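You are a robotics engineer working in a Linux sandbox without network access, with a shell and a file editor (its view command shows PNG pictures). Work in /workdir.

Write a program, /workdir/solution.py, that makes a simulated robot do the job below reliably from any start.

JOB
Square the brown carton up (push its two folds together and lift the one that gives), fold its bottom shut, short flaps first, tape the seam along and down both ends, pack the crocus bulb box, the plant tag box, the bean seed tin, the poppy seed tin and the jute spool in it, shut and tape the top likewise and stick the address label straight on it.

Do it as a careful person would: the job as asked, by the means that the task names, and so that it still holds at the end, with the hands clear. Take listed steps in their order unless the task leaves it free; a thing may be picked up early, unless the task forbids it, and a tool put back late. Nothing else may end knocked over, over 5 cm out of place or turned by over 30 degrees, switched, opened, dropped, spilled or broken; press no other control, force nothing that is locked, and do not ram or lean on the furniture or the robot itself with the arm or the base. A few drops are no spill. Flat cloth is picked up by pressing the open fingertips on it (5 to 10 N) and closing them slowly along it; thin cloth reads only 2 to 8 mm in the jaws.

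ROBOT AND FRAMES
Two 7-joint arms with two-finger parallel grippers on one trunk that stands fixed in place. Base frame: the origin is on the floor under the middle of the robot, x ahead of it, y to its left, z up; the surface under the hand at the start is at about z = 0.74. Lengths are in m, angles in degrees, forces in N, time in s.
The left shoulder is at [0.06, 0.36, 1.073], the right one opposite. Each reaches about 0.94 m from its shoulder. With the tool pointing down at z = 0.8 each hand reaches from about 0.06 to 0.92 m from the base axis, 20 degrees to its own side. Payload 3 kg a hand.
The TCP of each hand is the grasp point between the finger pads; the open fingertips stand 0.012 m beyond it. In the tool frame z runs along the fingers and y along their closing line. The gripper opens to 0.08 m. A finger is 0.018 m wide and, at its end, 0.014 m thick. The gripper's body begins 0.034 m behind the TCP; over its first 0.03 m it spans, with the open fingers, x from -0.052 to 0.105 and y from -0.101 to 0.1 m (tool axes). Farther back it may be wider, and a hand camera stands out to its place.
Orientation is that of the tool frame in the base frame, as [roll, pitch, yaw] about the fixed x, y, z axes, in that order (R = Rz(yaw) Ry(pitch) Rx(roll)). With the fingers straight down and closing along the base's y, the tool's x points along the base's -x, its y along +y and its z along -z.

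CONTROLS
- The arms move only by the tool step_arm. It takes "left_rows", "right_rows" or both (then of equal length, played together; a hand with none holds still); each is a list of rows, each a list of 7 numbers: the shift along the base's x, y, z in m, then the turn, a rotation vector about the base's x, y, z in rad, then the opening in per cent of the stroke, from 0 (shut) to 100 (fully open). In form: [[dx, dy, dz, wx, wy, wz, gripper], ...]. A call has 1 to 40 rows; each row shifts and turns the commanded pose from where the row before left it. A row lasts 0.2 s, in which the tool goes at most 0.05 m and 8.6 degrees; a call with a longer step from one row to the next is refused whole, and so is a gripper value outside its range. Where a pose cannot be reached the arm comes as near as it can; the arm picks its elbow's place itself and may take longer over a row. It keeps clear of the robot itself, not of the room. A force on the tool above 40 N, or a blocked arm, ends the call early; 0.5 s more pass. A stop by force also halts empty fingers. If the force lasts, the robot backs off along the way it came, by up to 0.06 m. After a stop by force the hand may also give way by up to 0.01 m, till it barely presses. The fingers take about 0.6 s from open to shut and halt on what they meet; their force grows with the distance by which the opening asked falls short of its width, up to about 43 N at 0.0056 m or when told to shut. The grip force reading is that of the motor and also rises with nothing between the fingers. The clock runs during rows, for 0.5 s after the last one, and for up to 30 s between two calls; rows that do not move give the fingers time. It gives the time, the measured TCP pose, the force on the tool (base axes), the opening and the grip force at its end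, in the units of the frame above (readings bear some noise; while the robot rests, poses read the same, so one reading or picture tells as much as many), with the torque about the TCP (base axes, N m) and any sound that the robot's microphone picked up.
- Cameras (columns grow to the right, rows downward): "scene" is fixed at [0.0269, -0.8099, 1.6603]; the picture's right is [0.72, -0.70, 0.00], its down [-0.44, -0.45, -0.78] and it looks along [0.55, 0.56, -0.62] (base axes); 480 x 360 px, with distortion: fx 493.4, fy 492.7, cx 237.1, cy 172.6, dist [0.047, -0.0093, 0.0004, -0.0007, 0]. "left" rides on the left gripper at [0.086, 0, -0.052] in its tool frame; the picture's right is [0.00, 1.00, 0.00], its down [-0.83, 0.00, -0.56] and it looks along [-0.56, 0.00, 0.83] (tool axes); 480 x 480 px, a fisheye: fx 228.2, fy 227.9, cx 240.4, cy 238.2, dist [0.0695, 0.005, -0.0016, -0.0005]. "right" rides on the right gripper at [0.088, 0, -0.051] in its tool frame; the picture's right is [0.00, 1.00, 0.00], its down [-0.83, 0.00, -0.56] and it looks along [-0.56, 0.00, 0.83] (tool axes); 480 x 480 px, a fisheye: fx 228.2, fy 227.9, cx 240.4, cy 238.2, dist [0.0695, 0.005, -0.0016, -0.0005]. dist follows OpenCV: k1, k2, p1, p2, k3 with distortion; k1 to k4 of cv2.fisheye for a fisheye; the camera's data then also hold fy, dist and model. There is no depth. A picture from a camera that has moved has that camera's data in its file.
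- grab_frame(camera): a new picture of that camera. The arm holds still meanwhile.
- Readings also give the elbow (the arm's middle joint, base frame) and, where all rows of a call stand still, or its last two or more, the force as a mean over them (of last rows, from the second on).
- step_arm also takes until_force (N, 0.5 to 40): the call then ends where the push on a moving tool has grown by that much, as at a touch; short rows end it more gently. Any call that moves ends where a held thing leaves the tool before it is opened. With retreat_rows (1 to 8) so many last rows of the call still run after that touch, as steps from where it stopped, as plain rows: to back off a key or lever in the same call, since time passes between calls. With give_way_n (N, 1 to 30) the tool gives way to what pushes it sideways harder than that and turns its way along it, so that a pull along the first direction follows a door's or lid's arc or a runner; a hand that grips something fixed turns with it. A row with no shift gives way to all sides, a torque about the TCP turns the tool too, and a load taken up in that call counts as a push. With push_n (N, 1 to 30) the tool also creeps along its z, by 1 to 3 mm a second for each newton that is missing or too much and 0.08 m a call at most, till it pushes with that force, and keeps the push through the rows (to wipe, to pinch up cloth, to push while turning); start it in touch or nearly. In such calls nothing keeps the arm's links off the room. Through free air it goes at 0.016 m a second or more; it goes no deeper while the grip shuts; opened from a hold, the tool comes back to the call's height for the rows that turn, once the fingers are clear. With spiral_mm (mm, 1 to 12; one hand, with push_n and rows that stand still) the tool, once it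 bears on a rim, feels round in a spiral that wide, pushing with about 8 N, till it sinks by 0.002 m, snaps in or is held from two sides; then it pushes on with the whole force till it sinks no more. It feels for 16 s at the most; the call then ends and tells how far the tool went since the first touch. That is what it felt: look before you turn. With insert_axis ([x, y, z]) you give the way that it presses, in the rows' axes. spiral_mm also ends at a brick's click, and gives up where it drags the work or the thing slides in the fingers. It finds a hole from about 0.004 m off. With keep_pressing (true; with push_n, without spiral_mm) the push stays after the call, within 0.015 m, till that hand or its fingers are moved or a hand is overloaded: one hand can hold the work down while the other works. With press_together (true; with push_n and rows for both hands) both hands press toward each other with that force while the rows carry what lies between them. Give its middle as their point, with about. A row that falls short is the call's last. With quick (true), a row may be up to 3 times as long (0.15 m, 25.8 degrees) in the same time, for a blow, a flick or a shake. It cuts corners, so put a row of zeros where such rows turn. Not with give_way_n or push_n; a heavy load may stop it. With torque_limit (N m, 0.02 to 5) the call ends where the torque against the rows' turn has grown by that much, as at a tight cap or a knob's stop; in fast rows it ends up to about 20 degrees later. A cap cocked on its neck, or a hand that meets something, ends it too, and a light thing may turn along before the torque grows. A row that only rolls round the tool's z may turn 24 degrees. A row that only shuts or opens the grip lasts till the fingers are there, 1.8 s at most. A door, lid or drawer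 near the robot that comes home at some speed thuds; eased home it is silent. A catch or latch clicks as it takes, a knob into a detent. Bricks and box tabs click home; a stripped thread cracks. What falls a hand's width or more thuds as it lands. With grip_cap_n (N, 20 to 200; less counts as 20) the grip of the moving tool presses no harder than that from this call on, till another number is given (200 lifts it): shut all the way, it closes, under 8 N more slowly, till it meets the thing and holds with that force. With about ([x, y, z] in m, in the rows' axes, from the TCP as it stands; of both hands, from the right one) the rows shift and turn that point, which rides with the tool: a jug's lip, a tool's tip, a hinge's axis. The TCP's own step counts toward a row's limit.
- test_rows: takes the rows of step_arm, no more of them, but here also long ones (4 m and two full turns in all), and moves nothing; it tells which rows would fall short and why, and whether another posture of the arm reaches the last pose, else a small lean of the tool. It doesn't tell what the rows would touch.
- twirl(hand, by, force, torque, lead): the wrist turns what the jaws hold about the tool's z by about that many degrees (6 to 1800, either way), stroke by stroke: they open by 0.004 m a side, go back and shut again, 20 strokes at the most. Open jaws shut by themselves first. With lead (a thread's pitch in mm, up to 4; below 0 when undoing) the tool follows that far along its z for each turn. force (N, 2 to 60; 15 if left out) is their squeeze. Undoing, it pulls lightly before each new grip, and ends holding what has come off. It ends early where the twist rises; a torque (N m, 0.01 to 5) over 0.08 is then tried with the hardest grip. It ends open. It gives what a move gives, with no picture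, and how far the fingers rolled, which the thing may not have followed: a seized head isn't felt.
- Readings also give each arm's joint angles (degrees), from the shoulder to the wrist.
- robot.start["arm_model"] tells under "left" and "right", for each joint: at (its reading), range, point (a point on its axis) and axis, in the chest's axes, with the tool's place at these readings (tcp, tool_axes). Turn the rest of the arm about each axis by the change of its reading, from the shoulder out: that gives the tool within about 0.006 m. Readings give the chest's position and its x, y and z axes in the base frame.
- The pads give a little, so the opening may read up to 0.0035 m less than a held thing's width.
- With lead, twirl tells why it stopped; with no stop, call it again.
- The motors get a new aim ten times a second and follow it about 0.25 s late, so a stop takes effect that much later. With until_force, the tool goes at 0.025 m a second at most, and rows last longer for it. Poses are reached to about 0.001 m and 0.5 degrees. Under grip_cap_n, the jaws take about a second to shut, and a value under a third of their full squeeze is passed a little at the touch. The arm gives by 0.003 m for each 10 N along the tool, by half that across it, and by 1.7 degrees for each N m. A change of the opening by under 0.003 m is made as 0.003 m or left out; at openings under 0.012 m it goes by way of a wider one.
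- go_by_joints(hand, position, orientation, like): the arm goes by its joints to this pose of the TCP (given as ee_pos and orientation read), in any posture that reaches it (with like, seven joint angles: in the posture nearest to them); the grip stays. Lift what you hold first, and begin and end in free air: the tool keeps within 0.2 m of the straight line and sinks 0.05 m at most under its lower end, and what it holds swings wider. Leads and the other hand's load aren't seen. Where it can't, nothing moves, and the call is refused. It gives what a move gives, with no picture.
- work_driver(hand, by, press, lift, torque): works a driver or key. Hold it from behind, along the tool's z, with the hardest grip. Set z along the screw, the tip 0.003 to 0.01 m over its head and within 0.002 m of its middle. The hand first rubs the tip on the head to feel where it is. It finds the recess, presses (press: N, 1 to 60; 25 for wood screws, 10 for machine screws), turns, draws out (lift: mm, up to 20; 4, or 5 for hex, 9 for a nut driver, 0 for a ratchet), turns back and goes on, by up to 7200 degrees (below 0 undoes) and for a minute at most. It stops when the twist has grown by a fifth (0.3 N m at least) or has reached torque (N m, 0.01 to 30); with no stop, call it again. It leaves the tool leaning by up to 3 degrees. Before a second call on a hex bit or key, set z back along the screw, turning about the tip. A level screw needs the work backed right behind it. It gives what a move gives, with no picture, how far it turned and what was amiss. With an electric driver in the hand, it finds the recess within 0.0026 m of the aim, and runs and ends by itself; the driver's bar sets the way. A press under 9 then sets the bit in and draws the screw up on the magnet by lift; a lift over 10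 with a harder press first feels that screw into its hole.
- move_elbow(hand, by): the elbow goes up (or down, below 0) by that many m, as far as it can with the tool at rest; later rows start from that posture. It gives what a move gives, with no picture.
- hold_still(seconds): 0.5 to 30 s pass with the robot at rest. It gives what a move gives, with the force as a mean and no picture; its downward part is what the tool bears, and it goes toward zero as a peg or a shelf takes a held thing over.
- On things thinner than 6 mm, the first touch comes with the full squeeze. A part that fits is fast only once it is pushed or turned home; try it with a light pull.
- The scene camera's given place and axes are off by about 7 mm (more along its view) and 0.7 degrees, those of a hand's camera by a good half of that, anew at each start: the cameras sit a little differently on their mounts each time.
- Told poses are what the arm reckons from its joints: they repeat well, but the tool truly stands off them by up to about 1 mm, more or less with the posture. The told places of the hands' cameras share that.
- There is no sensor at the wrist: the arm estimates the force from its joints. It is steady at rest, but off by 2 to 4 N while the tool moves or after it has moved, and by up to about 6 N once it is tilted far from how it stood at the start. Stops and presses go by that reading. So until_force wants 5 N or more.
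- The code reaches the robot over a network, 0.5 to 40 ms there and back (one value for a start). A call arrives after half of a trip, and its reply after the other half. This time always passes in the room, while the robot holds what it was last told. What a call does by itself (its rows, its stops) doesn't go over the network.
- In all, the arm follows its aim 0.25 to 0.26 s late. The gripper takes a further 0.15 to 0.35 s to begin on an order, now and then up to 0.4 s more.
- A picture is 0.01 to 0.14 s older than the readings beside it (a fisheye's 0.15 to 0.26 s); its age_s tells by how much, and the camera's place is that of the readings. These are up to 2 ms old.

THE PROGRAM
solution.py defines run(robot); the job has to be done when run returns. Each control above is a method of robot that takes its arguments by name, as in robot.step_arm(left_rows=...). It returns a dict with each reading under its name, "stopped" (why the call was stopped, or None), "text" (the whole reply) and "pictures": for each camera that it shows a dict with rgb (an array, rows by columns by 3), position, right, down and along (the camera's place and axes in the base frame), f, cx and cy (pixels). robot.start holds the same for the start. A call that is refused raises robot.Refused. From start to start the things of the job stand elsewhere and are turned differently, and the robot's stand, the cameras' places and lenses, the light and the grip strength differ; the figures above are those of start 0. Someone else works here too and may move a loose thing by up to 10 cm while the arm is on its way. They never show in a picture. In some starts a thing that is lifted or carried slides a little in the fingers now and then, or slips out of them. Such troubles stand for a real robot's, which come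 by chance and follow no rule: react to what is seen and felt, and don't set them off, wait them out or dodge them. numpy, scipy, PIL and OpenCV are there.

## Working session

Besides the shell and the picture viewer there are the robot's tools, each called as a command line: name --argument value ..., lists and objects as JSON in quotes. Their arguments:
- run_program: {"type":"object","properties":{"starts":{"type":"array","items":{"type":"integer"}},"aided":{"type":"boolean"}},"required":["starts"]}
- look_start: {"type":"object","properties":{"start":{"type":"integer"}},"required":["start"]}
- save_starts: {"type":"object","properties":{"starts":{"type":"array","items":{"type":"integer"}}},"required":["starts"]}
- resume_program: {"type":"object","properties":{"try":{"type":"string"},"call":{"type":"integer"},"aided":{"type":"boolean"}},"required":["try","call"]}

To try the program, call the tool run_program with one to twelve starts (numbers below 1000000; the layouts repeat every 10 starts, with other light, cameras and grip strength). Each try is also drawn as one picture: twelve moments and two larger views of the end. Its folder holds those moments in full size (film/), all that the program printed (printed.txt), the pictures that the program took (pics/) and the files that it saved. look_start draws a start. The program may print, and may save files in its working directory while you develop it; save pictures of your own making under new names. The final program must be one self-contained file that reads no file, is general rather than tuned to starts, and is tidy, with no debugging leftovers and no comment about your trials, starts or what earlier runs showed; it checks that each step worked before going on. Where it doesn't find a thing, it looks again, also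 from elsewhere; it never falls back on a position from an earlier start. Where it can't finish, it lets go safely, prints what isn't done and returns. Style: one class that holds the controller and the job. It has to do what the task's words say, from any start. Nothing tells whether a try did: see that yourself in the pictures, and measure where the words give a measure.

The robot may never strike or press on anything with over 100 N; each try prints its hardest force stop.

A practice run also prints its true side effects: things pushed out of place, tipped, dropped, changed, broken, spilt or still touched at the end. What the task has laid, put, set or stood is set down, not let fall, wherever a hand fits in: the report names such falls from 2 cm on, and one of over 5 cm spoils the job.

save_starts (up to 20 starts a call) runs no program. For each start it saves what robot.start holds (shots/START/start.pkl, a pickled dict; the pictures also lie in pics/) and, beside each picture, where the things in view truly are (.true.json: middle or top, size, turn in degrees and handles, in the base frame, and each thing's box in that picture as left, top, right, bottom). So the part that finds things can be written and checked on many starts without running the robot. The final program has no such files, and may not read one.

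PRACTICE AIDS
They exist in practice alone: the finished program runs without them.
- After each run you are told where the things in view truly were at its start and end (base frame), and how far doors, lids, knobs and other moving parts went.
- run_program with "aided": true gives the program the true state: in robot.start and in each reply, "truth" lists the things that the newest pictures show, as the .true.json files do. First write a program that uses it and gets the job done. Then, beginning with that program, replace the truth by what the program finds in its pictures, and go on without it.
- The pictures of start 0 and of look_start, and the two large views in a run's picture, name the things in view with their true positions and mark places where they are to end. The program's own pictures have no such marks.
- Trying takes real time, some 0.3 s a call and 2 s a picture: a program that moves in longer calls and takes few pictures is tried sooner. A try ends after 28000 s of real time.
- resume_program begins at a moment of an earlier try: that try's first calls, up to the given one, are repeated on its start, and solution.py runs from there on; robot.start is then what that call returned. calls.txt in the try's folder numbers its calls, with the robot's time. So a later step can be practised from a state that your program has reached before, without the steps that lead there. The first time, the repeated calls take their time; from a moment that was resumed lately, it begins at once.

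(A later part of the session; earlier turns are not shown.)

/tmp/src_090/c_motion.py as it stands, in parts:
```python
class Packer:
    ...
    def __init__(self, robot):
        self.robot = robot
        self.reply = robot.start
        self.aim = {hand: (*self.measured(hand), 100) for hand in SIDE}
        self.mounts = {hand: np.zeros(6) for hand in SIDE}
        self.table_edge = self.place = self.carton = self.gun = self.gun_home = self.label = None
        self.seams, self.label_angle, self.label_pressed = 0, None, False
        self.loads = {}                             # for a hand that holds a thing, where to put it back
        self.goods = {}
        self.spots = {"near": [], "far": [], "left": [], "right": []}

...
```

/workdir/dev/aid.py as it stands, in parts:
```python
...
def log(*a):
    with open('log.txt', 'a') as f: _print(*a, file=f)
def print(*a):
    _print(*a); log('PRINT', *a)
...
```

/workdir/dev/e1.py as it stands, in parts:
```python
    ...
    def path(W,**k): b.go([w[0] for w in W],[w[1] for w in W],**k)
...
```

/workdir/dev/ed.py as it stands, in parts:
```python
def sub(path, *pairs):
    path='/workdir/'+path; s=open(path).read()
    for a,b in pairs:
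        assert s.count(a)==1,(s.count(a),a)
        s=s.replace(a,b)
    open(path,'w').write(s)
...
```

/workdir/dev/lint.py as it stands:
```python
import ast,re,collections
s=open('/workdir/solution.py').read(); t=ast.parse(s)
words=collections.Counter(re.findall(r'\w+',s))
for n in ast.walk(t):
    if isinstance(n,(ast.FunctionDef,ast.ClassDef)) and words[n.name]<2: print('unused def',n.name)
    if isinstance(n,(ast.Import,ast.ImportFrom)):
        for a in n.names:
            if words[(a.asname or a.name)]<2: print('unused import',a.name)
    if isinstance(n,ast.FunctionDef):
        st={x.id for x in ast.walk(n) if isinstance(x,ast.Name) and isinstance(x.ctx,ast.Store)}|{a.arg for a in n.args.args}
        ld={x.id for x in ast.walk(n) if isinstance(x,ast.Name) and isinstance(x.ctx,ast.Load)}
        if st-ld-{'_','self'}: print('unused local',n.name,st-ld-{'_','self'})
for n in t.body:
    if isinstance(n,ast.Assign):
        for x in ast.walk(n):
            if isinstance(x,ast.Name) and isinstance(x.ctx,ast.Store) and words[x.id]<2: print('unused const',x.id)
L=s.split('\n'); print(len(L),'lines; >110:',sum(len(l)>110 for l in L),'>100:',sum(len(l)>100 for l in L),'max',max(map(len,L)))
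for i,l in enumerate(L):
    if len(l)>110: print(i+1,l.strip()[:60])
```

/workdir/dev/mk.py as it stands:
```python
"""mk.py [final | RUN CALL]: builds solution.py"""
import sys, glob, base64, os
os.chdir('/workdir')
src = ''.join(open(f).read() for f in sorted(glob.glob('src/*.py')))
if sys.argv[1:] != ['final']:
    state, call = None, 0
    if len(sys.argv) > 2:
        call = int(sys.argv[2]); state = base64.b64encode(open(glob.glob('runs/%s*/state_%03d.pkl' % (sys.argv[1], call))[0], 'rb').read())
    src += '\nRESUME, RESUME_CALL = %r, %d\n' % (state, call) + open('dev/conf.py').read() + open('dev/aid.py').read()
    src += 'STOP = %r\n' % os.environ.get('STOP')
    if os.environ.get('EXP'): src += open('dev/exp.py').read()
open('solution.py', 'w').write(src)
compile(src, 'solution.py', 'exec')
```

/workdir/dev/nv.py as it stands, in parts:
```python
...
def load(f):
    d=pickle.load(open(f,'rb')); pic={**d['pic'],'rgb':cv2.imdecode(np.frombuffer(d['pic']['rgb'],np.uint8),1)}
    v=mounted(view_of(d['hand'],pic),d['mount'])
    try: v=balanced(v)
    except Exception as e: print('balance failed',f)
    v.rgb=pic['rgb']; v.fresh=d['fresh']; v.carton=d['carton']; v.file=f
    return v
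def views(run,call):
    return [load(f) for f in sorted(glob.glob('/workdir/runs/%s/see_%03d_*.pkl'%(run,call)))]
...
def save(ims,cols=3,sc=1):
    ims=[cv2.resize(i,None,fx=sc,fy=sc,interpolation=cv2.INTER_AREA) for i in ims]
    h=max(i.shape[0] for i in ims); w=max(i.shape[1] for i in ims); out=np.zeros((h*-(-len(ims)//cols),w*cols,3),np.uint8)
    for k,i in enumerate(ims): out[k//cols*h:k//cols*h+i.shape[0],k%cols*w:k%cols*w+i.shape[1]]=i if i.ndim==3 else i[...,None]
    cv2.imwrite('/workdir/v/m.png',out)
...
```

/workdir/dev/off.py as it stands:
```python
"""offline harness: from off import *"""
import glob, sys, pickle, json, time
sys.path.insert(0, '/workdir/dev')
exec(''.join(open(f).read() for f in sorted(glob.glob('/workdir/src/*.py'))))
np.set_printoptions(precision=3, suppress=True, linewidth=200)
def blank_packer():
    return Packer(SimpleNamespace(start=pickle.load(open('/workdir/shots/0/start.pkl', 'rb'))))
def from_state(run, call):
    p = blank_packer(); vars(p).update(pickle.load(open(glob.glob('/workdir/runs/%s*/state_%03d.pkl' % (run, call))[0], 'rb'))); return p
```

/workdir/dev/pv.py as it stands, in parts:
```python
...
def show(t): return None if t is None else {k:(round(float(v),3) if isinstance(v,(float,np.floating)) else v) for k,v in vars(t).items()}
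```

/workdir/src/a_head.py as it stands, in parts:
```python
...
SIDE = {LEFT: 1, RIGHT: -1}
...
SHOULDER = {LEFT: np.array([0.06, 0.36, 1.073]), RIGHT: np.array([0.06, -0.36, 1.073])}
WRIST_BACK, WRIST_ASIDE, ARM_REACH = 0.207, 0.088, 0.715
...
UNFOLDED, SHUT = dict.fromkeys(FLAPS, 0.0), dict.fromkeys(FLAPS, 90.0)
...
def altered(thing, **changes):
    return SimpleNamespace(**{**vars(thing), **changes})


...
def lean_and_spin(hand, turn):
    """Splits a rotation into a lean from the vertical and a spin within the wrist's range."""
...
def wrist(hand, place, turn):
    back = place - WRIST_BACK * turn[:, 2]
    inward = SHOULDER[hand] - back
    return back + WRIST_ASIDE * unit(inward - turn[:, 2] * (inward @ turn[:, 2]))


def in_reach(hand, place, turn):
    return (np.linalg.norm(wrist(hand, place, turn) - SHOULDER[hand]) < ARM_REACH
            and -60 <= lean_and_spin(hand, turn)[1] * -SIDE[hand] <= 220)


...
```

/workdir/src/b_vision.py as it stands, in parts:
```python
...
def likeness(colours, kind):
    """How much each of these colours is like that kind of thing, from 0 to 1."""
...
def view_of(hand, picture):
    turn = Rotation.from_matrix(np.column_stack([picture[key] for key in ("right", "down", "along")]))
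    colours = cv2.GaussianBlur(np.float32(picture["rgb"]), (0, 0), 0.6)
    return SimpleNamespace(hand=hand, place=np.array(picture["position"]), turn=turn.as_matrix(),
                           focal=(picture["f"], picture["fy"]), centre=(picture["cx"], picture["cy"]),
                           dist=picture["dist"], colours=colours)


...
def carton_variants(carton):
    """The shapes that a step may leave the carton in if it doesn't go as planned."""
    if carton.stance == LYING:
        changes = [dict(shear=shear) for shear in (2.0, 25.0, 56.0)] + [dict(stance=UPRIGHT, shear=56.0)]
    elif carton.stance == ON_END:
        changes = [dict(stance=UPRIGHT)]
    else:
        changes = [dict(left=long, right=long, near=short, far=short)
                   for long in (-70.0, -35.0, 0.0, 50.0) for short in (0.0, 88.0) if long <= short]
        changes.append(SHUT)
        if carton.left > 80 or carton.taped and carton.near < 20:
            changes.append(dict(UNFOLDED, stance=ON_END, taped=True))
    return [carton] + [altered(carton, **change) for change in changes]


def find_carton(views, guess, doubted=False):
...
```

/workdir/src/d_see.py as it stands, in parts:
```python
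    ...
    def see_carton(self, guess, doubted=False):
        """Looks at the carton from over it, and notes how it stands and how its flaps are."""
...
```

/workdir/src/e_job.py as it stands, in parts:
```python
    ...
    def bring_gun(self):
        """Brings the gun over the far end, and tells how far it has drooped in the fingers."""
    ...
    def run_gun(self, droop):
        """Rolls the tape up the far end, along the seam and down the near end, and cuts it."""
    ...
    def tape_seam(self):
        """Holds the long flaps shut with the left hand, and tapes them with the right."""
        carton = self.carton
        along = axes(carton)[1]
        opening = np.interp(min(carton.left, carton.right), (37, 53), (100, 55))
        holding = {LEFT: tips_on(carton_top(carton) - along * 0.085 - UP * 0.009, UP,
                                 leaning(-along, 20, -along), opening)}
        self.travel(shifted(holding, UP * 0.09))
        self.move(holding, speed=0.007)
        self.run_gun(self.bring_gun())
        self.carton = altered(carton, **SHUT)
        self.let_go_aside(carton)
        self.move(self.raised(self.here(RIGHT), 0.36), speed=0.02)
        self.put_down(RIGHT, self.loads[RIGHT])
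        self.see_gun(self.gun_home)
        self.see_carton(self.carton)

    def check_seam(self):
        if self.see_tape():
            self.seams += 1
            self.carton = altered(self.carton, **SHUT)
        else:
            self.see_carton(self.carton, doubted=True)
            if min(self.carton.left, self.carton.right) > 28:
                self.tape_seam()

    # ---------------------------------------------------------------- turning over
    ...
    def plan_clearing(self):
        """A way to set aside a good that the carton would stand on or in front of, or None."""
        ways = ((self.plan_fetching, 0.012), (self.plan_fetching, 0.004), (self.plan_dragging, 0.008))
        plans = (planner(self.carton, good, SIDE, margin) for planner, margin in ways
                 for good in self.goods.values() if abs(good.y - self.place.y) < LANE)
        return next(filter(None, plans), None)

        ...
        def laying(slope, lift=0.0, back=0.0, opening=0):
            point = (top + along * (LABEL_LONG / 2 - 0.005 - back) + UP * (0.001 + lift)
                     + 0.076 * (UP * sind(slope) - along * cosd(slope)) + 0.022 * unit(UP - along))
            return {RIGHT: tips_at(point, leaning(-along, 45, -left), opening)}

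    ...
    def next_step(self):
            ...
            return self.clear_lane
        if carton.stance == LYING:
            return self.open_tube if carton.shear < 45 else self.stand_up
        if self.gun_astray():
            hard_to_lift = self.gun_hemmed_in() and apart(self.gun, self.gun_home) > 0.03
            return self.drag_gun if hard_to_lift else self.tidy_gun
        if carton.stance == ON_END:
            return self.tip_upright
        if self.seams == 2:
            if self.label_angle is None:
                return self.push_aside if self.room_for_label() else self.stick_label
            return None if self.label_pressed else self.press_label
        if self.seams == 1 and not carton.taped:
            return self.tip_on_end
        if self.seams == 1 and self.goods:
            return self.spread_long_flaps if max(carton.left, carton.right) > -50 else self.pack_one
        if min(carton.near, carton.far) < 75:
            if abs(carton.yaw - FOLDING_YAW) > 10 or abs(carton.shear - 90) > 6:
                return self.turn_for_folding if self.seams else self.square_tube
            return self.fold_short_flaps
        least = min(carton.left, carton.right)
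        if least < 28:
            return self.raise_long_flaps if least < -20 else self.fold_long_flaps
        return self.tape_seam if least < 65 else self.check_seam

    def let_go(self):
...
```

```bash
cd /workdir; cat dev/pv.py; cat dev/stress.py; cat dev/nv.py | head -50; grep -E "^(SEE|STEP|MISHAP)" runs/103_start57/log.txt | head -60 | cut -c1-200
```

```text
"""views from pics/ of any run (final builds too)"""
from nv import *
import json, functools
def rundir(run): return sorted(glob.glob('/workdir/runs/%s*'%run))[-1]
def raw(f):
    d=json.load(open(f[:-4]+'.json')); d['rgb']=cv2.imread(f)[:,:,::-1].copy()
    v=view_of(os.path.basename(f)[:-4].split('_')[1],d); v.rgb=d['rgb']; v.file=f; v.call=int(os.path.basename(f).split('_')[0])
    return v
def files(run): return sorted((f for f in glob.glob(rundir(run)+'/pics/*.png') if not os.path.basename(f).startswith('000')),key=lambda f:int(os.path.basename(f).split('_')[0]))
@functools.cache
def cal(run):
    c='/workdir/v/cal_%s.pkl'%run
    if os.path.exists(c): return pickle.load(open(c,'rb'))
    vs=[balanced(raw(f)) for f in files(run)[:6]]
    r=calibration(vs,find_blank(vs)); pickle.dump(r,open(c,'wb')); return r
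def pv(run,*calls):
    out=[]
    for c in calls:
        v=raw(glob.glob(rundir(run)+'/pics/%03d_*.png'%c)[0]); out.append(balanced(mounted(v,cal(run)[0][v.hand])))
    return out
def show(t): return None if t is None else {k:(round(float(v),3) if isinstance(v,(float,np.floating)) else v) for k,v in vars(t).items()}
"""stress.py RUN kinds.. : vision on recorded views with one camera distorted; prints deviations"""
import sys; sys.path.insert(0,'/workdir/dev')
from pv import *
cv2.setNumThreads(1)
run=rundir(sys.argv[1]); rng=np.random.default_rng()
def lit(rgb):
    return np.float32(rgb)
D={'burn':lambda a:a*(290/np.percentile(a[60:330,100:380,1],80)),'dark':lambda a:a*.45+rng.normal(0,2.5,a.shape),'blue':lambda a:a*(.72,1,1.17),'warm':lambda a:a*(1.15,1,.72),
   'blur':lambda a:cv2.GaussianBlur(a,(0,0),1.8),'noise':lambda a:a+rng.normal(0,13,a.shape),'none':lambda a:a,
   'mild':lambda a:cv2.GaussianBlur(a*rng.uniform(.75,1.2)*np.exp(rng.normal(0,.06,3)),(0,0),rng.uniform(.3,1.))+rng.normal(0,rng.uniform(1,5),a.shape)}
groups={}; ERR=np.random.default_rng().normal(0,1,6)*np.repeat([.001,.002],3)
for f in sorted(glob.glob(run+'/see_*.pkl')): groups.setdefault(int(os.path.basename(f)[4:7]),[]).append(f)
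def get(call,kind,hand,mounts=None):
    out=[]
    for f in groups[call]:
        d=pickle.load(open(f,'rb')); rgb=cv2.imdecode(np.frombuffer(d['pic']['rgb'],np.uint8),1)
        if d['hand']==hand: rgb=np.uint8(np.clip(D[kind](np.float32(rgb)),0,255))
        v0=view_of(d['hand'],{**d['pic'],'rgb':rgb}); v=balanced(mounted(v0,d['mount']+(kind=='mild' and d['hand']==hand)*ERR*(1 if d['mount'].any() else 3))); v.carton=d['carton']; v.rgb=rgb
        a=v0.turn; y=a[:,0]; x=-.83*a[:,1]-.56*a[:,2]; T=pointing(np.cross(x,y),x); v.tcp=(v0.place-T@(.087,0,-.0515),T)
        out.append(v)
    return out
log=[l.split() for l in open(run+'/log.txt') if l.startswith('SEE')]
def dev(a,b,keys=('x','y','yaw')):
    if a is None or b is None: return '' if a is b else 'LOST' if a is None else 'FALSE'
    bad=[]
    for k in keys:
        e=(getattr(a,k)-getattr(b,k))*1000 if k in 'xy' else wrap(getattr(a,k)-getattr(b,k),180)
        if abs(e)>dict(x=6,y=6,yaw=4,shear=5).get(k,12): bad.append('%s%+.0f'%(k,e))
    if getattr(a,'size',0)!=getattr(b,'size',0) or getattr(a,'flipped',0)!=getattr(b,'flipped',0): bad.append('POSTURE')
    return ' '.join(bad)
def results(kind,hand,ref=None):
    R={}; calls=sorted(groups)
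    vs=[v for c in calls[:3] for v in get(c,kind,hand)]
    blank=find_blank(vs); R['blank']=blank
    if blank:
        mounts,blank=calibration(vs,blank); R['blank']=blank; vs=[mounted(v,mounts[v.hand]) for v in vs]
        R['mount']=np.concatenate([m*np.repeat([250,100],3) for m in mounts.values()])/5; R['edge']=np.array([find_table_edge(vs)*60])
        R['gun']=gun=find_gun(vs[:4]); R['feeder']=find_feeder(vs[:4])
        for n in GOODS: R[n]=find_good(vs[:4],n,blank,gun or ref['gun'])
    base=ref or R; gun=base['gun']; last=None; grip=None
    for c in calls[3:]:
        what=os.path.basename(groups[c][0])[8:].rsplit('_',1)[0]; lines=[l for l in log if int(l[1])==c]
        if ref and not any(f.endswith(hand+'.pkl') for f in groups[c]) or not lines: continue
        vs=get(c,kind,hand); car=vs[0].carton; l=lines[0]
        if what=='see_carton':
            R[c,'carton']=got=find_carton(vs,car,'DOUBT' in l); got=got or base[c,'carton']
            if any(l[2]=='label_on_carton' for l in lines):
                a=label_on_carton(vs,got); R[c,'label']=np.array([99 if a is None else a/3])
            if any(l[2]=='packed' for l in lines) and 'DOUBT' not in l:
                n=next(n for n in GOODS for l in lines if l[2]=='good' and n.startswith(l[3]))
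                R[c,'out',n]=find_good(vs,n,got,gun); R[c,'in',n]=np.array([9*bool(find_packed(vs,n,got))])
        elif what=='see_near':
            l=next(l for l in lines if l[2] in('good','gun','feeder')); m=re.search(r'\(([-\d.]+),([-\d.]+),([-\d]+)\)',' '.join(l))
            if not m: continue
            at=SimpleNamespace(x=float(m[1])+.003,y=float(m[2])-.002,yaw=float(m[3]),flipped='FLIPPED' in l)
            if l[2]=='good': n=next(n for n in GOODS if n.startswith(l[3])); R[c,n]=find_good(vs,n,car,gun,at); last=base[c,n]
            elif l[2]=='gun': R[c,'gun']=find_gun(vs,at); last=base[c,'gun']
            else: R[c,'label']=find_label(vs,at)
        elif what in('reach_for_gun','pack_one','clear_lane') and last:
            g=what=='reach_for_gun'; r=fitted(vs,'gun' if g else last.name,gun_colours if g else good_parts,[last],.012)
            R[c,'close',getattr(last,'name','gun')]=r if r.match>(.3 if g else .35) else None
        elif what=='tape_seam':
            r=gun_in_hand(vs[0],*vs[0].tcp)
            if vs[0].tcp[1][2,2]<-.9: grip=r
            else: R[c,'droop']=(r-grip)/(2.5,.003)
        elif what=='see_tape':
            R[c,'tape']=np.array([min(tape_shares(v,car,-SIDE[v.hand])) for v in vs])*9
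    return R
if __name__=='__main__':
  ref=results('none',None)
  for kind in sys.argv[2:]:
    for hand in SIDE:
        R=results(kind,hand,ref); out=[]
        for k,a in R.items():
            b=ref[k]
            if isinstance(a,np.ndarray): d='%s/%s'%(np.round(a,1),np.round(b,1)) if abs(a-b).max()>1 else ''
            else: d=dev(a,b,('x','y') if getattr(b,'axis',0)==2 else ('x','y','yaw','shear',*FLAPS) if hasattr(b,'shear') else ('x','y','yaw'))
            if d: out.append('%s: %s'%(k if isinstance(k,str) else ' '.join(str(x)[:6] for x in k),d))
        print(os.path.basename(run),kind,hand,'|','; '.join(out),flush=True)
"""new-format views offline"""
from off import *
import os
def load(f):
    d=pickle.load(open(f,'rb')); pic={**d['pic'],'rgb':cv2.imdecode(np.frombuffer(d['pic']['rgb'],np.uint8),1)}
    v=mounted(view_of(d['hand'],pic),d['mount'])
    try: v=balanced(v)
    except Exception as e: print('balance failed',f)
    v.rgb=pic['rgb']; v.fresh=d['fresh']; v.carton=d['carton']; v.file=f
    return v
def views(run,call):
    return [load(f) for f in sorted(glob.glob('/workdir/runs/%s/see_%03d_*.pkl'%(run,call)))]
def proj(v,P):
    l=(P-v.place)@v.turn; r=np.hypot(l[:,0],l[:,1])+1e-9; a=np.arctan2(r,l[:,2]); b=a*np.polyval([*v.dist[::-1],1],a**2)/r
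    return np.column_stack([l[:,0]*b*v.focal[0]+v.centre[0],l[:,1]*b*v.focal[1]+v.centre[1]])
def overlay(v,parts=(),col=(0,255,0),im=None):
    im=np.ascontiguousarray(v.rgb[...,::-1]).copy() if im is None else im
    for p in parts:
        ed=[(i,j) for i in range(8) for j in range(i) if bin(i^j).count('1')==1] if len(p)==8 else [(i,i//18*18+(i+1)%18) for i in range(len(p))]
        for i,j in ed:
            q=proj(v,np.linspace(p[i],p[j],6)); cv2.polylines(im,[np.int32(q*16)],False,col,1,cv2.LINE_AA,4)
    return im
def save(ims,cols=3,sc=1):
    ims=[cv2.resize(i,None,fx=sc,fy=sc,interpolation=cv2.INTER_AREA) for i in ims]
    h=max(i.shape[0] for i in ims); w=max(i.shape[1] for i in ims); out=np.zeros((h*-(-len(ims)//cols),w*cols,3),np.uint8)
    for k,i in enumerate(ims): out[k//cols*h:k//cols*h+i.shape[0],k%cols*w:k%cols*w+i.shape[1]]=i if i.ndim==3 else i[...,None]
    cv2.imwrite('/workdir/v/m.png',out)
src_aid=open('/workdir/dev/aid.py').read(); exec(src_aid[src_aid.index('def truth_carton'):src_aid.index('P = None')])
STEP survey call 0
SEE 3 blank (0.632,-0.168,-82) ly sh2 f[0, 0, 0, 0] m0.57 err 1,1,-0,0,0,0,0,0 0s
SEE 9 blank (0.632,-0.169,-83) ly sh2 f[0, 0, 0, 0] m0.49 err 1,0,-1,0,0,0,0,0 1s
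SEE 9 calibration (0.631,-0.168,-82) ly sh2 f[0, 0, 0, 0] m0.49 err 0,1,-0,0,0,0,0,0 [[-2.4, 6.0, 2.9, 0.1, -0.5, 0.2], [-1.5, 1.4, -1.1, -0.0, 0.2, -0.4]] 1s
SEE 9 table_edge 0.488 0s
SEE 9 gun  (0.726,-0.518,7) m0.84 no truth 1s
SEE 9 feeder  (0.934,-0.280,6) m0.87 err -1,1,0 0s
SEE 9 good crocus (0.827,0.229,91) m1.00 err -1,3,-1 1s
SEE 9 good plant  (0.608,0.364,104) m0.95 err 2,-2,-0 1s
SEE 9 good bean s (0.665,0.199,0) m1.00 err 0,1 1s
SEE 9 good poppy  (0.736,0.115,0) m0.93 err 1,-2 0s
SEE 9 good jute s (0.890,-0.155,0) m0.85 err -2,0 1s
STEP clear_lane call 9
SEE 11 good jute s (0.894,-0.154,0) m0.87 err 2,1 0s
SEE 13 fitted jute s m0.56 d1 0s
STEP open_tube call 21
SEE 32 carton (0.639,-0.231,-81) ly sh57 f[0, 0, 0, 0] m0.65 err -2,1,0,-0,-0,0,0,0 7s
STEP stand_up call 32
SEE 42 carton (0.639,-0.165,-79) up sh58 f[1, 1, 1, 2] m0.83 err 1,-1,0,1,1,1,2,2 0s
STEP square_tube call 42
SEE 62 carton (0.639,-0.139,-39) up sh89 f[-33, 2, -33, 2] m0.80 err -1,-0,-0,1,1,2,1,2 0s
STEP fold_short_flaps call 62
SEE 74 carton (0.640,-0.140,-39) up sh90 f[-33, 88, -33, 88] m0.73 err -0,-0,-0,1,1,0,1,-4 0s
STEP raise_long_flaps call 74
SEE 88 carton (0.640,-0.140,-16) up sh87 f[-2, 88, 0, 88] m0.71 err 0,0,0,-1,-1,0,2,-4 0s
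STEP fold_long_flaps call 88
SEE 97 carton (0.640,-0.141,-17) up sh88 f[58, 89, 55, 89] m0.64 err -1,-2,-2,0,5,0,2,-3 16s
STEP tape_seam call 97
SEE 101 gun  (0.726,-0.517,7) m0.88 err 2,1,-0 0s
SEE 103 fitted gun m0.90 d1 0s
SEE 109 gun_in_hand [ 2.209 -0.005] 0s
SEE 112 gun_in_hand [ 7.077 -0.008] 0s
SEE 154 gun  (0.730,-0.514,7) m0.86 err 2,2,0 0s
SEE 158 carton (0.642,-0.140,-18) up sh86 f[17, 10, 31, 11] m0.63 err 1,-1,-3,-1,-74,-80,-60,-81 16s
STEP square_tube call 158
MISHAP a move ended early (stopped in row 2 (left hand): the arm was blocked (arm near the other  [('square_tube', 1197), ('guide', 1177)]
STEP recover call 161
SEE 174 carton (0.642,-0.138,-16) up sh86 f[83, 16, 71, 36] m0.56 err 0,0,-1,-1,-8,-74,-19,-57 DOUBT 14s
SEE 177 gun  (0.731,-0.515,7) m0.77 no truth 0s
SEE 177 feeder  (0.933,-0.279,6) m0.81 err -2,2,-0 0s
SEE 177 good crocus (0.828,0.230,90) m1.00 err -0,4,-2 1s
SEE 177 good plant  (0.609,0.365,104) m0.97 err 3,-1,-0 1s
SEE 177 good bean s (0.667,0.198,0) m0.83 err 2,0 0s
SEE 177 good poppy  (0.737,0.115,0) m0.89 err 2,-2 0s
SEE 177 good jute s (0.666,-0.436,0) m0.87 err -0,3 1s
STEP square_tube call 177
MISHAP a move ended early (stopped in row 1 (left hand): the arm was blocked (arm near the other  [('square_tube', 1197), ('guide', 1177)]
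STEP recover call 179
SEE 192 carton (0.643,-0.138,-15) up sh86 f[83, 32, 80, 34] m0.54 err 1,1,-0,-2,-8,-58,-10,-58 DOUBT 16s
SEE 195 gun  (0.731,-0.515,7) m0.80 no truth 0s
SEE 195 feeder  (0.934,-0.279,6) m0.77 err -1,2,0 0s
SEE 195 good crocus (0.828,0.230,90) m1.00 err -0,4,-2 1s
SEE 195 good plant  (0.609,0.365,105) m0.90 err 3,-1,1 1s
SEE 195 good bean s (0.667,0.198,0) m0.87 err 2,-0 0s
SEE 195 good poppy  (0.737,0.115,0) m0.84 err 2,-2 0s
SEE 195 good jute s (0.666,-0.436,0) m0.89 err 0,3 1s
STEP square_tube call 195
MISHAP a move ended early (stopped in row 12 (left hand): the arm was blocked (arm near the other [('square_tube', 1197), ('guide', 1177)]
STEP recover call 196
SEE 209 carton (0.642,-0.138,-16) up sh86 f[83, 35, 80, 42] m0.55 err 0,0,-1,-1,-8,-56,-10,-50 DOUBT 16s
```

```bash
cd /workdir; cat > dev/t57.py <<'E'
import sys; sys.path.insert(0,'/workdir/dev')
from nv import *
vs=views('103_start57',158)
for v in vs:
    r=v.rgb.astype(float); print(v.hand, (r[...,0]>250).mean(), (r[...,1]>250).mean(), (r[...,2]>250).mean())
save([np.ascontiguousarray(v.rgb[...,::-1]) for v in vs]+[np.uint8(255*likeness(v.colours,'card')) for v in vs],2)
E
python3 dev/t57.py
```

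```text
left 0.5473741319444444 0.5355729166666666 0.4375173611111111
right 0.0004991319444444444 0.00036458333333333335 0.0004600694444444444
```

View /workdir/v/m.png

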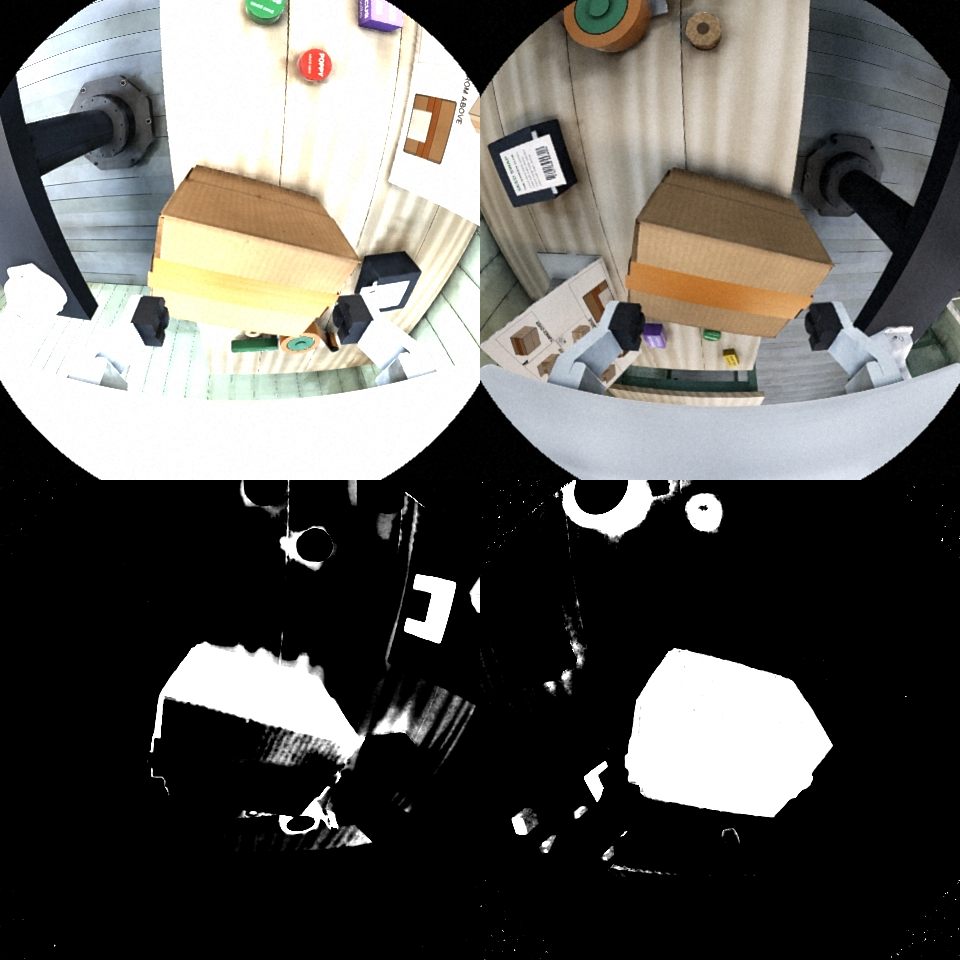

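```bash
cd /workdir; cat dev/ed.py; cat dev/off.py | head -20; cat > dev/t57.py <<'E'
import sys; sys.path.insert(0,'/workdir/dev')
from nv import *
vs=views('103_start57',158)
v=vs[0]
print([v.rgb[y,x].tolist() for x,y in ((200,240),(250,250),(300,270),(220,270),(280,290),(220,300),(250,200),(250,100),(330,150))])
v=vs[1]
print([v.rgb[y,x].tolist() for x,y in ((200,260),(250,260),(300,270),(220,285),(280,295),(220,315),(250,200),(250,100),(330,150))])
E
python3 dev/t57.py
```

```text
def sub(path, *pairs):
    path='/workdir/'+path; s=open(path).read()
    for a,b in pairs:
        assert s.count(a)==1,(s.count(a),a)
        s=s.replace(a,b)
    open(path,'w').write(s)
def between(path, first, last, new):
    """replaces from the line starting with first up to (not including) last"""
    path='/workdir/'+path; s=open(path).read()
    assert s.count(first)==1,(s.count(first),first)
    i=s.index(first); j=s.index(last,i+1) if last else len(s)
    open(path,'w').write(s[:i]+new+s[j:])
"""offline harness: from off import *"""
import glob, sys, pickle, json, time
sys.path.insert(0, '/workdir/dev')
exec(''.join(open(f).read() for f in sorted(glob.glob('/workdir/src/*.py'))))
np.set_printoptions(precision=3, suppress=True, linewidth=200)
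def blank_packer():
    return Packer(SimpleNamespace(start=pickle.load(open('/workdir/shots/0/start.pkl', 'rb'))))
def from_state(run, call):
    p = blank_packer(); vars(p).update(pickle.load(open(glob.glob('/workdir/runs/%s*/state_%03d.pkl' % (run, call))[0], 'rb'))); return p
[[253, 253, 198], [253, 244, 183], [254, 234, 179], [255, 254, 193], [253, 245, 164], [255, 253, 170], [176, 133, 87], [255, 255, 255], [255, 255, 242]]
[[203, 170, 128], [193, 160, 119], [197, 163, 120], [188, 116, 52], [209, 144, 84], [159, 128, 93], [102, 85, 61], [207, 197, 184], [25, 26, 21]]
```

```bash
cd /workdir; cat > /tmp/e1.py <<'E'
import sys; sys.path.insert(0,'/workdir/dev')
from ed import *
sub('src/b_vision.py',
('''    colours = cv2.GaussianBlur(np.float32(picture["rgb"]), (0, 0), 0.6)
    return SimpleNamespace(hand=hand, place=np.array(picture["position"]), turn=turn.as_matrix(),
                           focal=(picture["f"], picture["fy"]), centre=(picture["cx"], picture["cy"]),
                           dist=picture["dist"], colours=colours)
''','''    red, green, blue = cv2.split(np.float32(picture["rgb"]))
    burnt = (red > 248) & (green < 2.2 * blue)      # overexposed brown would pass for yellow
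    red = np.maximum(red, burnt * green * (green / (blue + 1)) ** 0.8)
    return SimpleNamespace(hand=hand, place=np.array(picture["position"]), turn=turn.as_matrix(),
                           focal=(picture["f"], picture["fy"]), centre=(picture["cx"], picture["cy"]),
                           dist=picture["dist"],
                           colours=cv2.GaussianBlur(np.dstack([red, green, blue]), (0, 0), 0.6))
'''),
('''        changes = [dict(left=long, right=long, near=short, far=short)
                   for long in (-70.0, -35.0, 0.0, 50.0) for short in (0.0, 88.0) if long <= short]
        changes.append(SHUT)
''','''        changes = [dict(left=long, right=long, near=short, far=short)
                   for long in (-70.0, -35.0, 0.0, 50.0, 90.0) if abs(long - carton.left) < 80
                   for short in ((0.0, 90.0) if carton.left < -20 else (90.0 * (carton.near > 75),))
                   if long <= short]
'''))
sub('src/c_motion.py',
('''        self.seams, self.label_angle, self.label_pressed = 0, None, False
''','''        self.seams, self.seam_unchecked = 0, False
        self.label_angle, self.label_pressed = None, False
'''))
sub('src/e_job.py',
('''        self.run_gun(self.bring_gun())
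''','''        droop = self.bring_gun()
        self.seam_unchecked = True
        self.run_gun(droop)
'''),
('''            self.see_carton(self.carton, doubted=True)
            if min(self.carton.left, self.carton.right) > 28:
                self.tape_seam()
''','''            self.see_carton(self.carton, doubted=True)
        self.seam_unchecked = False
'''),
('''        if self.seams == 2:
            if self.label_angle is None:''','''        if self.seam_unchecked:
            return self.check_seam
        if self.seams == 2:
            if self.label_angle is None:'''),
('''        if least < 28:
            return self.raise_long_flaps if least < -20 else self.fold_long_flaps
        return self.tape_seam if least < 65 else self.check_seam
''','''        if least < -20:
            return self.raise_long_flaps
        return self.fold_long_flaps if least < 28 else self.tape_seam
'''))
E
python3 /tmp/e1.py; python3 - <<'E'
import pickle
s=pickle.load(open('/workdir/shots/0/start.pkl','rb'))
for h in ('left','right'): print(h,s['arm_model'][h]['range'])
E
cat dev/kin.py | head -60; cat dev/plan2.py; cat dev/plan3.py
```

```text
left [[-164.0, 164.0], [-99.0, 99.0], [-164.0, 164.0], [6.0, 174.0], [-164.0, 164.0], [-33.0, 179.0], [-209.0, 119.0]]
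right [[-164.0, 164.0], [-99.0, 99.0], [-164.0, 164.0], [6.0, 174.0], [-164.0, 164.0], [-33.0, 179.0], [-209.0, 119.0]]
import numpy as np, pickle
from scipy.spatial.transform import Rotation as Rot
S=pickle.load(open('/workdir/shots/0/start.pkl','rb'))
def rod(a,t):
    K=np.array([[0,-a[2],a[1]],[a[2],0,-a[0]],[-a[1],a[0],0]]); return np.eye(3)+np.sin(t)*K+(1-np.cos(t))*K@K
class Arm:
    def __init__(s,h,S=S):
        m=S['arm_model'][h]; c=np.array(S['chest position'])
        s.at=np.radians(m['at']); s.rng=np.radians(m['range']); s.pt=np.array(m['point'])+c
        s.ax=np.array(m['axis']); s.ax/=np.linalg.norm(s.ax,axis=1)[:,None]
        s.tcp=np.array(m['tcp'])+c; s.R=Rot.from_matrix(np.array(m['tool_axes']).T).as_matrix()
    def fk(s,q):
        R=np.eye(3); t=np.zeros(3); P=[];Ax=[]
        for i in range(7):
            P.append(R@s.pt[i]+t); Ax.append(R@s.ax[i])
            Q=rod(s.ax[i],q[i]-s.at[i]); t=t+R@(s.pt[i]-Q@s.pt[i]); R=R@Q
        return R@s.tcp+t,R@s.R,np.array(P),np.array(Ax)
    def ik(s,p,R,q,pull=0.05,it=60,pref=None):
        q=np.array(q,float); mid=s.rng.mean(1) if pref is None else pref; half=(s.rng[:,1]-s.rng[:,0])/2
        for k in range(it):
            t,Q,P,Ax=s.fk(q); e=np.r_[p-t,0.3*Rot.from_matrix(R@Q.T).as_rotvec()]
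            J=np.vstack([np.cross(Ax,t-P).T,0.3*Ax.T])
            Ji=J.T@np.linalg.inv(J@J.T+1e-4*np.eye(6))
            g=-((q-s.rng.mean(1))/half)**5/half
            dq=Ji@e+(pull if k<it*0.7 else 0)*(np.eye(7)-np.linalg.pinv(J)@J)@g
            dq*=min(1,0.2/(np.abs(dq).max()+1e-12)); q=np.clip(q+dq,s.rng[:,0],s.rng[:,1])
            if pull==0 and np.linalg.norm(e)<1e-5: break
        return q,np.linalg.norm(e)
    def sols(s,p,R,n=30,seed=0):
        rg=np.random.default_rng(seed); out=[]
        for _ in range(n):
            q,e=s.ik(p,R,s.at+rg.normal(size=7)*[.5,.3,.5,.3,1.5,.7,1.5],pull=1.0,it=100)
            if e<1e-3:
                m=np.degrees(np.minimum(q-s.rng[:,0],s.rng[:,1]-q).min())
                if not any(np.abs(np.degrees(q)-o[1]).max()<35 for o in out): out.append((round(m),np.round(np.degrees(q)).astype(int),np.round(s.fk(q)[2][3],2)))
        return sorted(out,key=lambda x:-x[0])
if __name__=='__main__':
    a=Arm('right')
    print(a.fk(np.radians([21, 7, -2, 123, 72, 56, -119]))[:2])
    print(a.fk(np.radians([-6, 40, -2, 113, 2, 27, -105]))[:2])
    import sys; sys.path.insert(0,'/workdir/dev')
    from base import frame,A,cosd,sind
    for y,z,phi in [(-0.25,1.05,100),(-0.1,1.1,80),(0.15,1.0,35),(0.1,0.95,55)]:
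        R=frame([1,0,0],x=[0,cosd(phi),sind(phi)])
        print(y,z,phi)
        for o in a.sols(A(0.65,y,z),R): print('   ',o)
from off import *
import re
def sim(p):
    out=[]
    for i in range(18):
        if not p.goods: break
        try: stand,plan=p.plan_packing()
        except RuntimeError as e: out.append('FAIL '+str(e)); break
        if stand is not p.carton: p.carton=stand; out.append('[y%.2f]'%stand.y); continue
        n=plan.good.name
        if plan.spot: p.spots[plan.spot].append(p.goods.pop(n)); out.append('%s:%s%.0f>%s'%(n[:3],plan.hand[0],plan.cost,plan.spot[0]))
        else: p.goods[n]=plan.rest; out.append('%s:%s%.0f~'%(n[:3],plan.hand[0],plan.cost))
    return ' '.join(out)
for d in sorted(glob.glob('/workdir/runs/%s*'%sys.argv[1])):
    m=re.search(r'STEP pack_one call (\d+)',open(d+'/log.txt').read())
    if not m: continue
    p=from_state(d.split('/')[-1],int(m[1])); t=time.time(); r=sim(p); print(d[-2:],r,'%.0fs'%(time.time()-t),flush=True)
"""plan3.py FIRST LAST: planners on made-up layouts"""
from off import *
def layout(seed):
    r=np.random.default_rng(seed); U=r.uniform; p=blank_packer(); p.table_edge=0.56 if r.random()<0.15 else U(0.505,0.525)
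    while True:
        c=SimpleNamespace(x=U(p.table_edge+0.12,0.76),y=U(-0.26,0.0),yaw=U(-116,-64),shear=2.0,stance=LYING,taped=False,**dict.fromkeys(FLAPS,0.0))
        g=SimpleNamespace(x=U(0.69,0.82),y=U(-0.64,-0.42),yaw=U(-20,25),flipped=False)
        l=SimpleNamespace(x=U(0.88,0.96),y=U(-0.41,-0.22),yaw=U(-28,20))
        if np.hypot(g.x,g.y)>0.96: continue
        cp=np.vstack(carton_parts(c)); low=lambda parts:np.vstack([np.linspace(q[i],q[j],8) for q in parts for i in range(len(q)) for j in range(i)])*(1,1,0)+UP*(TABLE+0.001)
        if relief(gun_parts(g),0.03)(low(carton_parts(c)+feeder_parts(l))) or relief(feeder_parts(l),0.02)(low(carton_parts(c))): continue
        break
    hits=relief(carton_parts(c)+gun_parts(g)+feeder_parts(l),0.035); p.goods={}
    for n in GOODS:
        while True:
            o=SimpleNamespace(name=n,x=U(p.table_edge+0.04,0.935),y=U(-0.3,0.39),yaw=U(0,180),size=GOODS[n],axis=None if n.endswith('box') else 2)
            if np.hypot(o.x-0.06,abs(o.y)-0.36)<0.892 and not hits(good_parts(o)[0]*(1,1,0)+UP*(TABLE+0.001)) and all(apart(o,q)>0.09 for q in p.goods.values()): break
        p.goods[n]=o
    p.carton,p.gun,p.label=c,g,l; p.choose_place(); return p
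def sim(p):
    out=[]; bad=False
    for i in range(7):
        plan=p.plan_clearing()
        if not plan: break
        n=plan.good.name; p.goods[n]=plan.rest; out.append('%s:%s%.0f~'%(n[:3],plan.hand[0],getattr(plan,'cost',99)))
    left=['%s(%.2f,%.2f)'%(n[:3],g.x,g.y) for n,g in p.goods.items() if abs(g.y-p.place.y)<LANE]
    if left: out.append('LANE %s'%left); bad=True
    out.append('|')
    p.carton=altered(p.open_carton(),left=50.,right=50.,near=90.,far=90.)
    if p.gun_hemmed_in(): out.append('GUN(%.2f,%.2f)'%(p.gun.x,p.gun.y)); bad=True
    p.carton=p.open_carton()
    for i in range(20):
        if not p.goods: break
        try: stand,plan=p.plan_packing()
        except RuntimeError as e: out.append('FAIL '+' '.join('%s(%.2f,%.2f,%.0f)'%(n[:3],g.x,g.y,g.yaw) for n,g in p.goods.items())); bad=True; break
        if stand is not p.carton: p.carton=stand; out.append('[y%.2f]'%stand.y); continue
        n=plan.good.name
        if plan.spot: p.spots[plan.spot].append(p.goods.pop(n)); out.append('%s:%s%.0f'%(n[:3],plan.hand[0],plan.cost))
        else: p.goods[n]=plan.rest; out.append('%s:%s%.0f~'%(n[:3],plan.hand[0],getattr(plan,'cost',99)))
    else: out.append('LOOP'); bad=True
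    p.carton=altered(p.open_carton(),**dict.fromkeys(FLAPS,90.0)); a=p.room_for_label()
    if a>0.17: out.append('push %.2f'%a); bad=True
    if not all(in_reach(RIGHT,*p.on_label(*q,32)[RIGHT][:2]) for q in ((0,0,36),(0.07,0.15,60),(-0.01,0.14,40))): out.append('LABEL'); bad=True
    return bad,' '.join(out)
if __name__=='__main__':
    for k in range(int(sys.argv[1]),int(sys.argv[2])):
        p=layout(k); t=time.time(); bad,r=sim(p)
        if bad or time.time()-t>25: print(k,'pl(%.2f,%.2f)'%(p.place.x,p.place.y),r,'%.0fs'%(time.time()-t),flush=True)
```

```bash
cd /workdir; (python3 dev/plan2.py 103 > /tmp/p2_old.txt 2>&1 &) ; sleep 5; cat > /tmp/e2.py <<'E'
import sys; sys.path.insert(0,'/workdir/dev')
from ed import *
sub('src/a_head.py',
('''    return (np.linalg.norm(wrist(hand, place, turn) - SHOULDER[hand]) < ARM_REACH
            and -60 <= lean_and_spin(hand, turn)[1] * -SIDE[hand] <= 220)
''','''    """Whether the arm is long enough for that pose, and its last joint turns far enough."""
    way = wrist(hand, place, turn) - SHOULDER[hand]
    bearing, spin = -SIDE[hand] * np.array([np.degrees(np.arctan2(way[1], way[0])),
                                            lean_and_spin(hand, turn)[1]])
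    return np.linalg.norm(way) < ARM_REACH and -60 <= spin <= min(220, 202 + bearing)
'''))
E
python3 /tmp/e2.py; python3 dev/plan2.py 103 > /tmp/p2_new.txt 2>&1; sleep 20; diff /tmp/p2_old.txt /tmp/p2_new.txt | cut -c1-200
```

```text
(no output)
```

```bash
cd /workdir; cat > dev/t57.py <<'E'
import sys; sys.path.insert(0,'/workdir/dev')
from pv import *
for call in (97,158,174,192):
    vs=views('103_start57',call); car=vs[0].carton
    if call>100: car=altered(car,**SHUT)
    print(call,show(find_carton(vs,car,call>160)))
vs=views('103_start57',158)
save([np.ascontiguousarray(v.rgb[...,::-1]) for v in vs]+[np.uint8(255*likeness(v.colours,'card')) for v in vs],2,.6)
# shut guess on a carton whose flaps stand at 50
for run in ('103_start57','103_start100','103_start272'):
    c=[int(l.split()[-1]) for l in open('/workdir/runs/%s/log.txt'%run) if l.startswith('STEP tape_seam')][0]
    vs=views(run,c); print(run,show(find_carton(vs,altered(vs[0].carton,**SHUT))))
E
python3 dev/t57.py
```

```text
97 {'x': 0.64, 'y': -0.141, 'yaw': -17.523, 'shear': 87.51, 'stance': 'upright', 'taped': False, 'right': 57.22, 'far': 89.0, 'left': 54.394, 'near': 89.0, 'cover': 46552.516, 'match': 0.653}
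158 {'x': 0.642, 'y': -0.14, 'yaw': -18.088, 'shear': 86.228, 'stance': 'upright', 'taped': False, 'right': 90.0, 'far': 90.0, 'left': 90.0, 'near': 90.0, 'cover': 53906.266, 'match': 0.696}
174 {'x': 0.642, 'y': -0.138, 'yaw': -15.839, 'shear': 86.036, 'stance': 'upright', 'taped': False, 'right': 90.0, 'far': 90.0, 'left': 90.0, 'near': 90.0, 'cover': 39552.027, 'match': 0.688}
192 {'x': 0.643, 'y': -0.138, 'yaw': -15.51, 'shear': 85.525, 'stance': 'upright', 'taped': False, 'right': 90.0, 'far': 90.0, 'left': 90.0, 'near': 90.0, 'cover': 32555.297, 'match': 0.555}
103_start57 {'x': 0.64, 'y': -0.141, 'yaw': -17.556, 'shear': 87.422, 'stance': 'upright', 'taped': False, 'right': 90.0, 'far': 90.0, 'left': 90.0, 'near': 90.0, 'cover': 46605.777, 'match': 0.63}
103_start100 {'x': 0.639, 'y': -0.14, 'yaw': -18.735, 'shear': 89.592, 'stance': 'upright', 'taped': False, 'right': 90.0, 'far': 90.0, 'left': 90.0, 'near': 90.0, 'cover': 46134.656, 'match': 0.695}
103_start272 {'x': 0.641, 'y': -0.139, 'yaw': -18.177, 'shear': 89.222, 'stance': 'upright', 'taped': False, 'right': 90.0, 'far': 90.0, 'left': 90.0, 'near': 90.0, 'cover': 45609.414, 'match': 0.755}
```

```bash
cd /workdir; wc -l /tmp/p2_*.txt; head -3 /tmp/p2_new.txt | cut -c1-160; python3 - <<'E'
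import sys; sys.path.insert(0,'/workdir/dev')
from ed import *
sub('src/e_job.py',('''            self.see_carton(self.carton, doubted=True)
        self.seam_unchecked = False''','''            self.see_carton(altered(self.carton, left=53.0, right=53.0), doubted=True)
        self.seam_unchecked = False'''))
E
cat > /tmp/t291.py <<'E'
import sys; sys.path.insert(0,'/workdir/dev')
from off import *
import re
log=open('/workdir/runs/103_start291/log.txt').read()
for m in re.finditer(r'STEP clear_lane call (\d+)',log):
    p=from_state('103_start291',int(m[1])); plan=p.plan_clearing()
    print(m[1],plan.good.name,plan.hand,plan.laying[0],[round(lean_and_spin(plan.hand,q[1])[1]) for q in (plan.taking,plan.laying)])
E
python3 /tmp/t291.py; (timeout 550 python3 dev/plan3.py 0 25 > /tmp/p3a.txt 2>&1 & timeout 550 python3 dev/plan3.py 25 50 > /tmp/p3b.txt 2>&1; wait); cat /tmp/p3a.txt /tmp/p3b.txt | cut -c1-220
```

```text
  11 /tmp/p2_new.txt
  11 /tmp/p2_old.txt
  22 total
00 cro:l0>l pla:l2>l bea:l0>n pop:l5~ pop:l0>f jut:l0>r 0s
00 cro:l0>l pla:l2>l bea:l0>n pop:l5~ pop:l0>f jut:l0>r 0s
32 cro:l0>l pla:l0>l bea:l2>n pop:l0>f jut:r0>r 0s
9 poppy seed tin right [0.749 0.129 0.763] [204, 204]
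13 poppy seed tin right [0.749 0.128 0.763] [216, 216]
45 poppy seed tin right [ 0.567 -0.59   0.762] [204, 174]
77 poppy seed tin right [ 0.567 -0.59   0.762] [204, 174]
11 pl(0.66,-0.11) cro:r8~ bea:r0~ LANE ['pop(0.62,-0.28)'] | cro:r0 pla:l0 bea:r0 [y-0.07] pop:r2 jut:l0 2s
43 pl(0.64,-0.14) cro:r6~ | cro:r0 bea:l0 pop:l3~ pop:l0 jut:l0 pla:l99~ pla:l3~ pla:l0 26s
```

```bash
cd /workdir; grep -n -B14 -A10 "MISHAP" runs/103_start239/log.txt | cut -c1-230 | tail -40
```

```text
411-  386 push_aside:1784 t838 l [640,221,1059] F[-1,1,1] w79.6/0 j[17,9,-4,109,1,62,13] | r [613,-239,827] F[0,2,2] w79.7/0 j[-31,35,42,122,-39,38,-35] 
412-  387 push_aside:1786 t841 r [634,-110,826] F[1,0,1] w79.7/0 j[-15,43,41,108,-40,44,-25] 
413-  388 push_aside:1787 t842 r [632,-124,826] F[1,3,1] w79.7/0 j[-17,42,41,110,-39,43,-26] 
414-  389 see_carton:997 t844 l [640,220,1059] F[-1,2,2] w79.6/0 j[17,9,-4,109,1,62,13] | r [632,-125,884] F[0,1,0] w79.7/0 j[-21,36,47,110,-35,48,-29] 
415-  390 see_carton:1000 t847 l [659,94,1019] F[-1,1,1] w79.6/0 j[18,21,6,97,-3,62,-64] | r [659,-146,1021] F[1,2,-1] w79.7/0 j[-29,29,56,101,-26,64,-54] 
416-SEE 392 carton (0.662,-0.026,-18) upT sh89 f[90, 90, 90, 90] m0.75 err -0,-0,-1,-1,-0,0,-0,0 0s
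417-SEE 392 label_on_carton None 0s
418-STEP stick_label call 392
419-  393 take_label:1794 t851 l [640,220,1060] F[-2,0,0] w79.6/0 j[18,9,-5,109,1,62,13] | r [789,-223,976] F[1,3,0] w79.7/0 j[-23,36,38,99,-55,30,-40] 
420-SEE 394 feeder  (0.902,-0.228,-0) m0.72 err -1,-1,2 0s
421-  395 take_label:1796 t854 r [818,-227,823] F[0,4,0] w26.0/0 j[-9,53,21,85,-135,18,35] 
422-  396 take_label:1797 t855 r [853,-227,823] F[0,3,0] w26.0/0 j[-7,59,19,75,-126,14,26] 
423-  397 take_label:1798 t856 r [852,-227,829] F[-1,4,-3] w11.1/0 j[-7,58,18,76,-125,14,25] 
424-  398 take_label:1799 t858 r [853,-226,836] F[-1,4,-2] w0.3/42 j[-8,57,18,76,-125,14,25] !! ['stopped in row 3 (right hand): the force on the tool passed its limit at 40 N (the readings are from after the stop); the commanded 
425:MISHAP a move ended early (stopped in row 3 (right hand): the force on the tool passed its limit  [('stick_label', 1817), ('take_label', 1799)]
426-PRINT stick label: a move ended early (stopped in row 3 (right hand): the force on the tool passed its limit at 40 N (the readings are from after the stop); the commanded pose is now the measured one)
427-STEP recover call 398
428-  400 withdraw:936 t859 r [853,-227,836] F[1,3,-2] w24.3/0 j[-8,57,18,76,-125,14,25] 
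429-  401 withdraw:937 t860 r [820,-227,859] F[1,3,-2] w24.3/0 j[-9,49,20,87,-130,16,32] 
430-  402 withdraw:938 t862 r [821,-226,1039] F[0,4,-2] w24.3/0 j[-9,31,18,95,-89,10,-4] 
431-  403 withdraw:936 t863 l [640,220,1060] F[0,2,1] w79.6/0 j[18,9,-5,109,1,62,13] 
432-  404 withdraw:937 t864 l [639,220,1100] F[0,1,3] w79.6/0 j[18,7,-5,105,1,67,13] 
433-  405 withdraw:938 t865 l [639,220,1100] F[-1,-1,1] w79.6/0 j[18,7,-5,105,1,67,13] 
434-  406 see_carton:997 t866 l [639,220,1100] F[-2,0,1] w79.6/0 j[18,7,-5,105,1,67,13] | r [821,-226,1039] F[-1,3,-2] w24.3/0 j[-9,31,18,95,-90,10,-4] 
435-  407 see_carton:999 t867 r [820,-226,1090] F[0,3,-2] w24.3/0 j[-12,27,21,97,-77,12,-17] 
```

```bash
cd /workdir; (timeout 560 python3 dev/stress.py 103_start100 burn warm > /tmp/s1.txt 2>&1 & timeout 560 python3 dev/stress.py 103_start294 burn mild > /tmp/s2.txt 2>&1; wait); cat /tmp/s1.txt /tmp/s2.txt | cut -c1-600; python3 dev/mk.py; python3 dev/lint.py | tail -5
```

```text
103_start100 burn left | 265 jute s: LOST
103_start100 burn right | edge: [27.7]/[31.1]; jute spool: x-127 y-445; 279 out jute s: FALSE
103_start100 warm left | 
103_start100 warm right | 
103_start294 burn left | edge: [27.4]/[31.]
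103_start294 burn right | edge: [29.8]/[31.]; jute spool: x-240 y-320
103_start294 mild left | 
103_start294 mild right | 
2025 for _n in ('find_packed', 'find_table_edge', 'gun_in_hand', 
2030 kind = next(x.name for x in st[::-1] if x.name in STEPS + ['
2034 pickle.dump(dict(hand=v.hand, mount=s.mounts[v.hand], pic={*
2039 log('GOOD', plan.good.name, plan.hand, plan.spot, round(geta
2052 if s._depth == 1: log('MISHAP', str(e)[:90], [(x.name, x.lin
```

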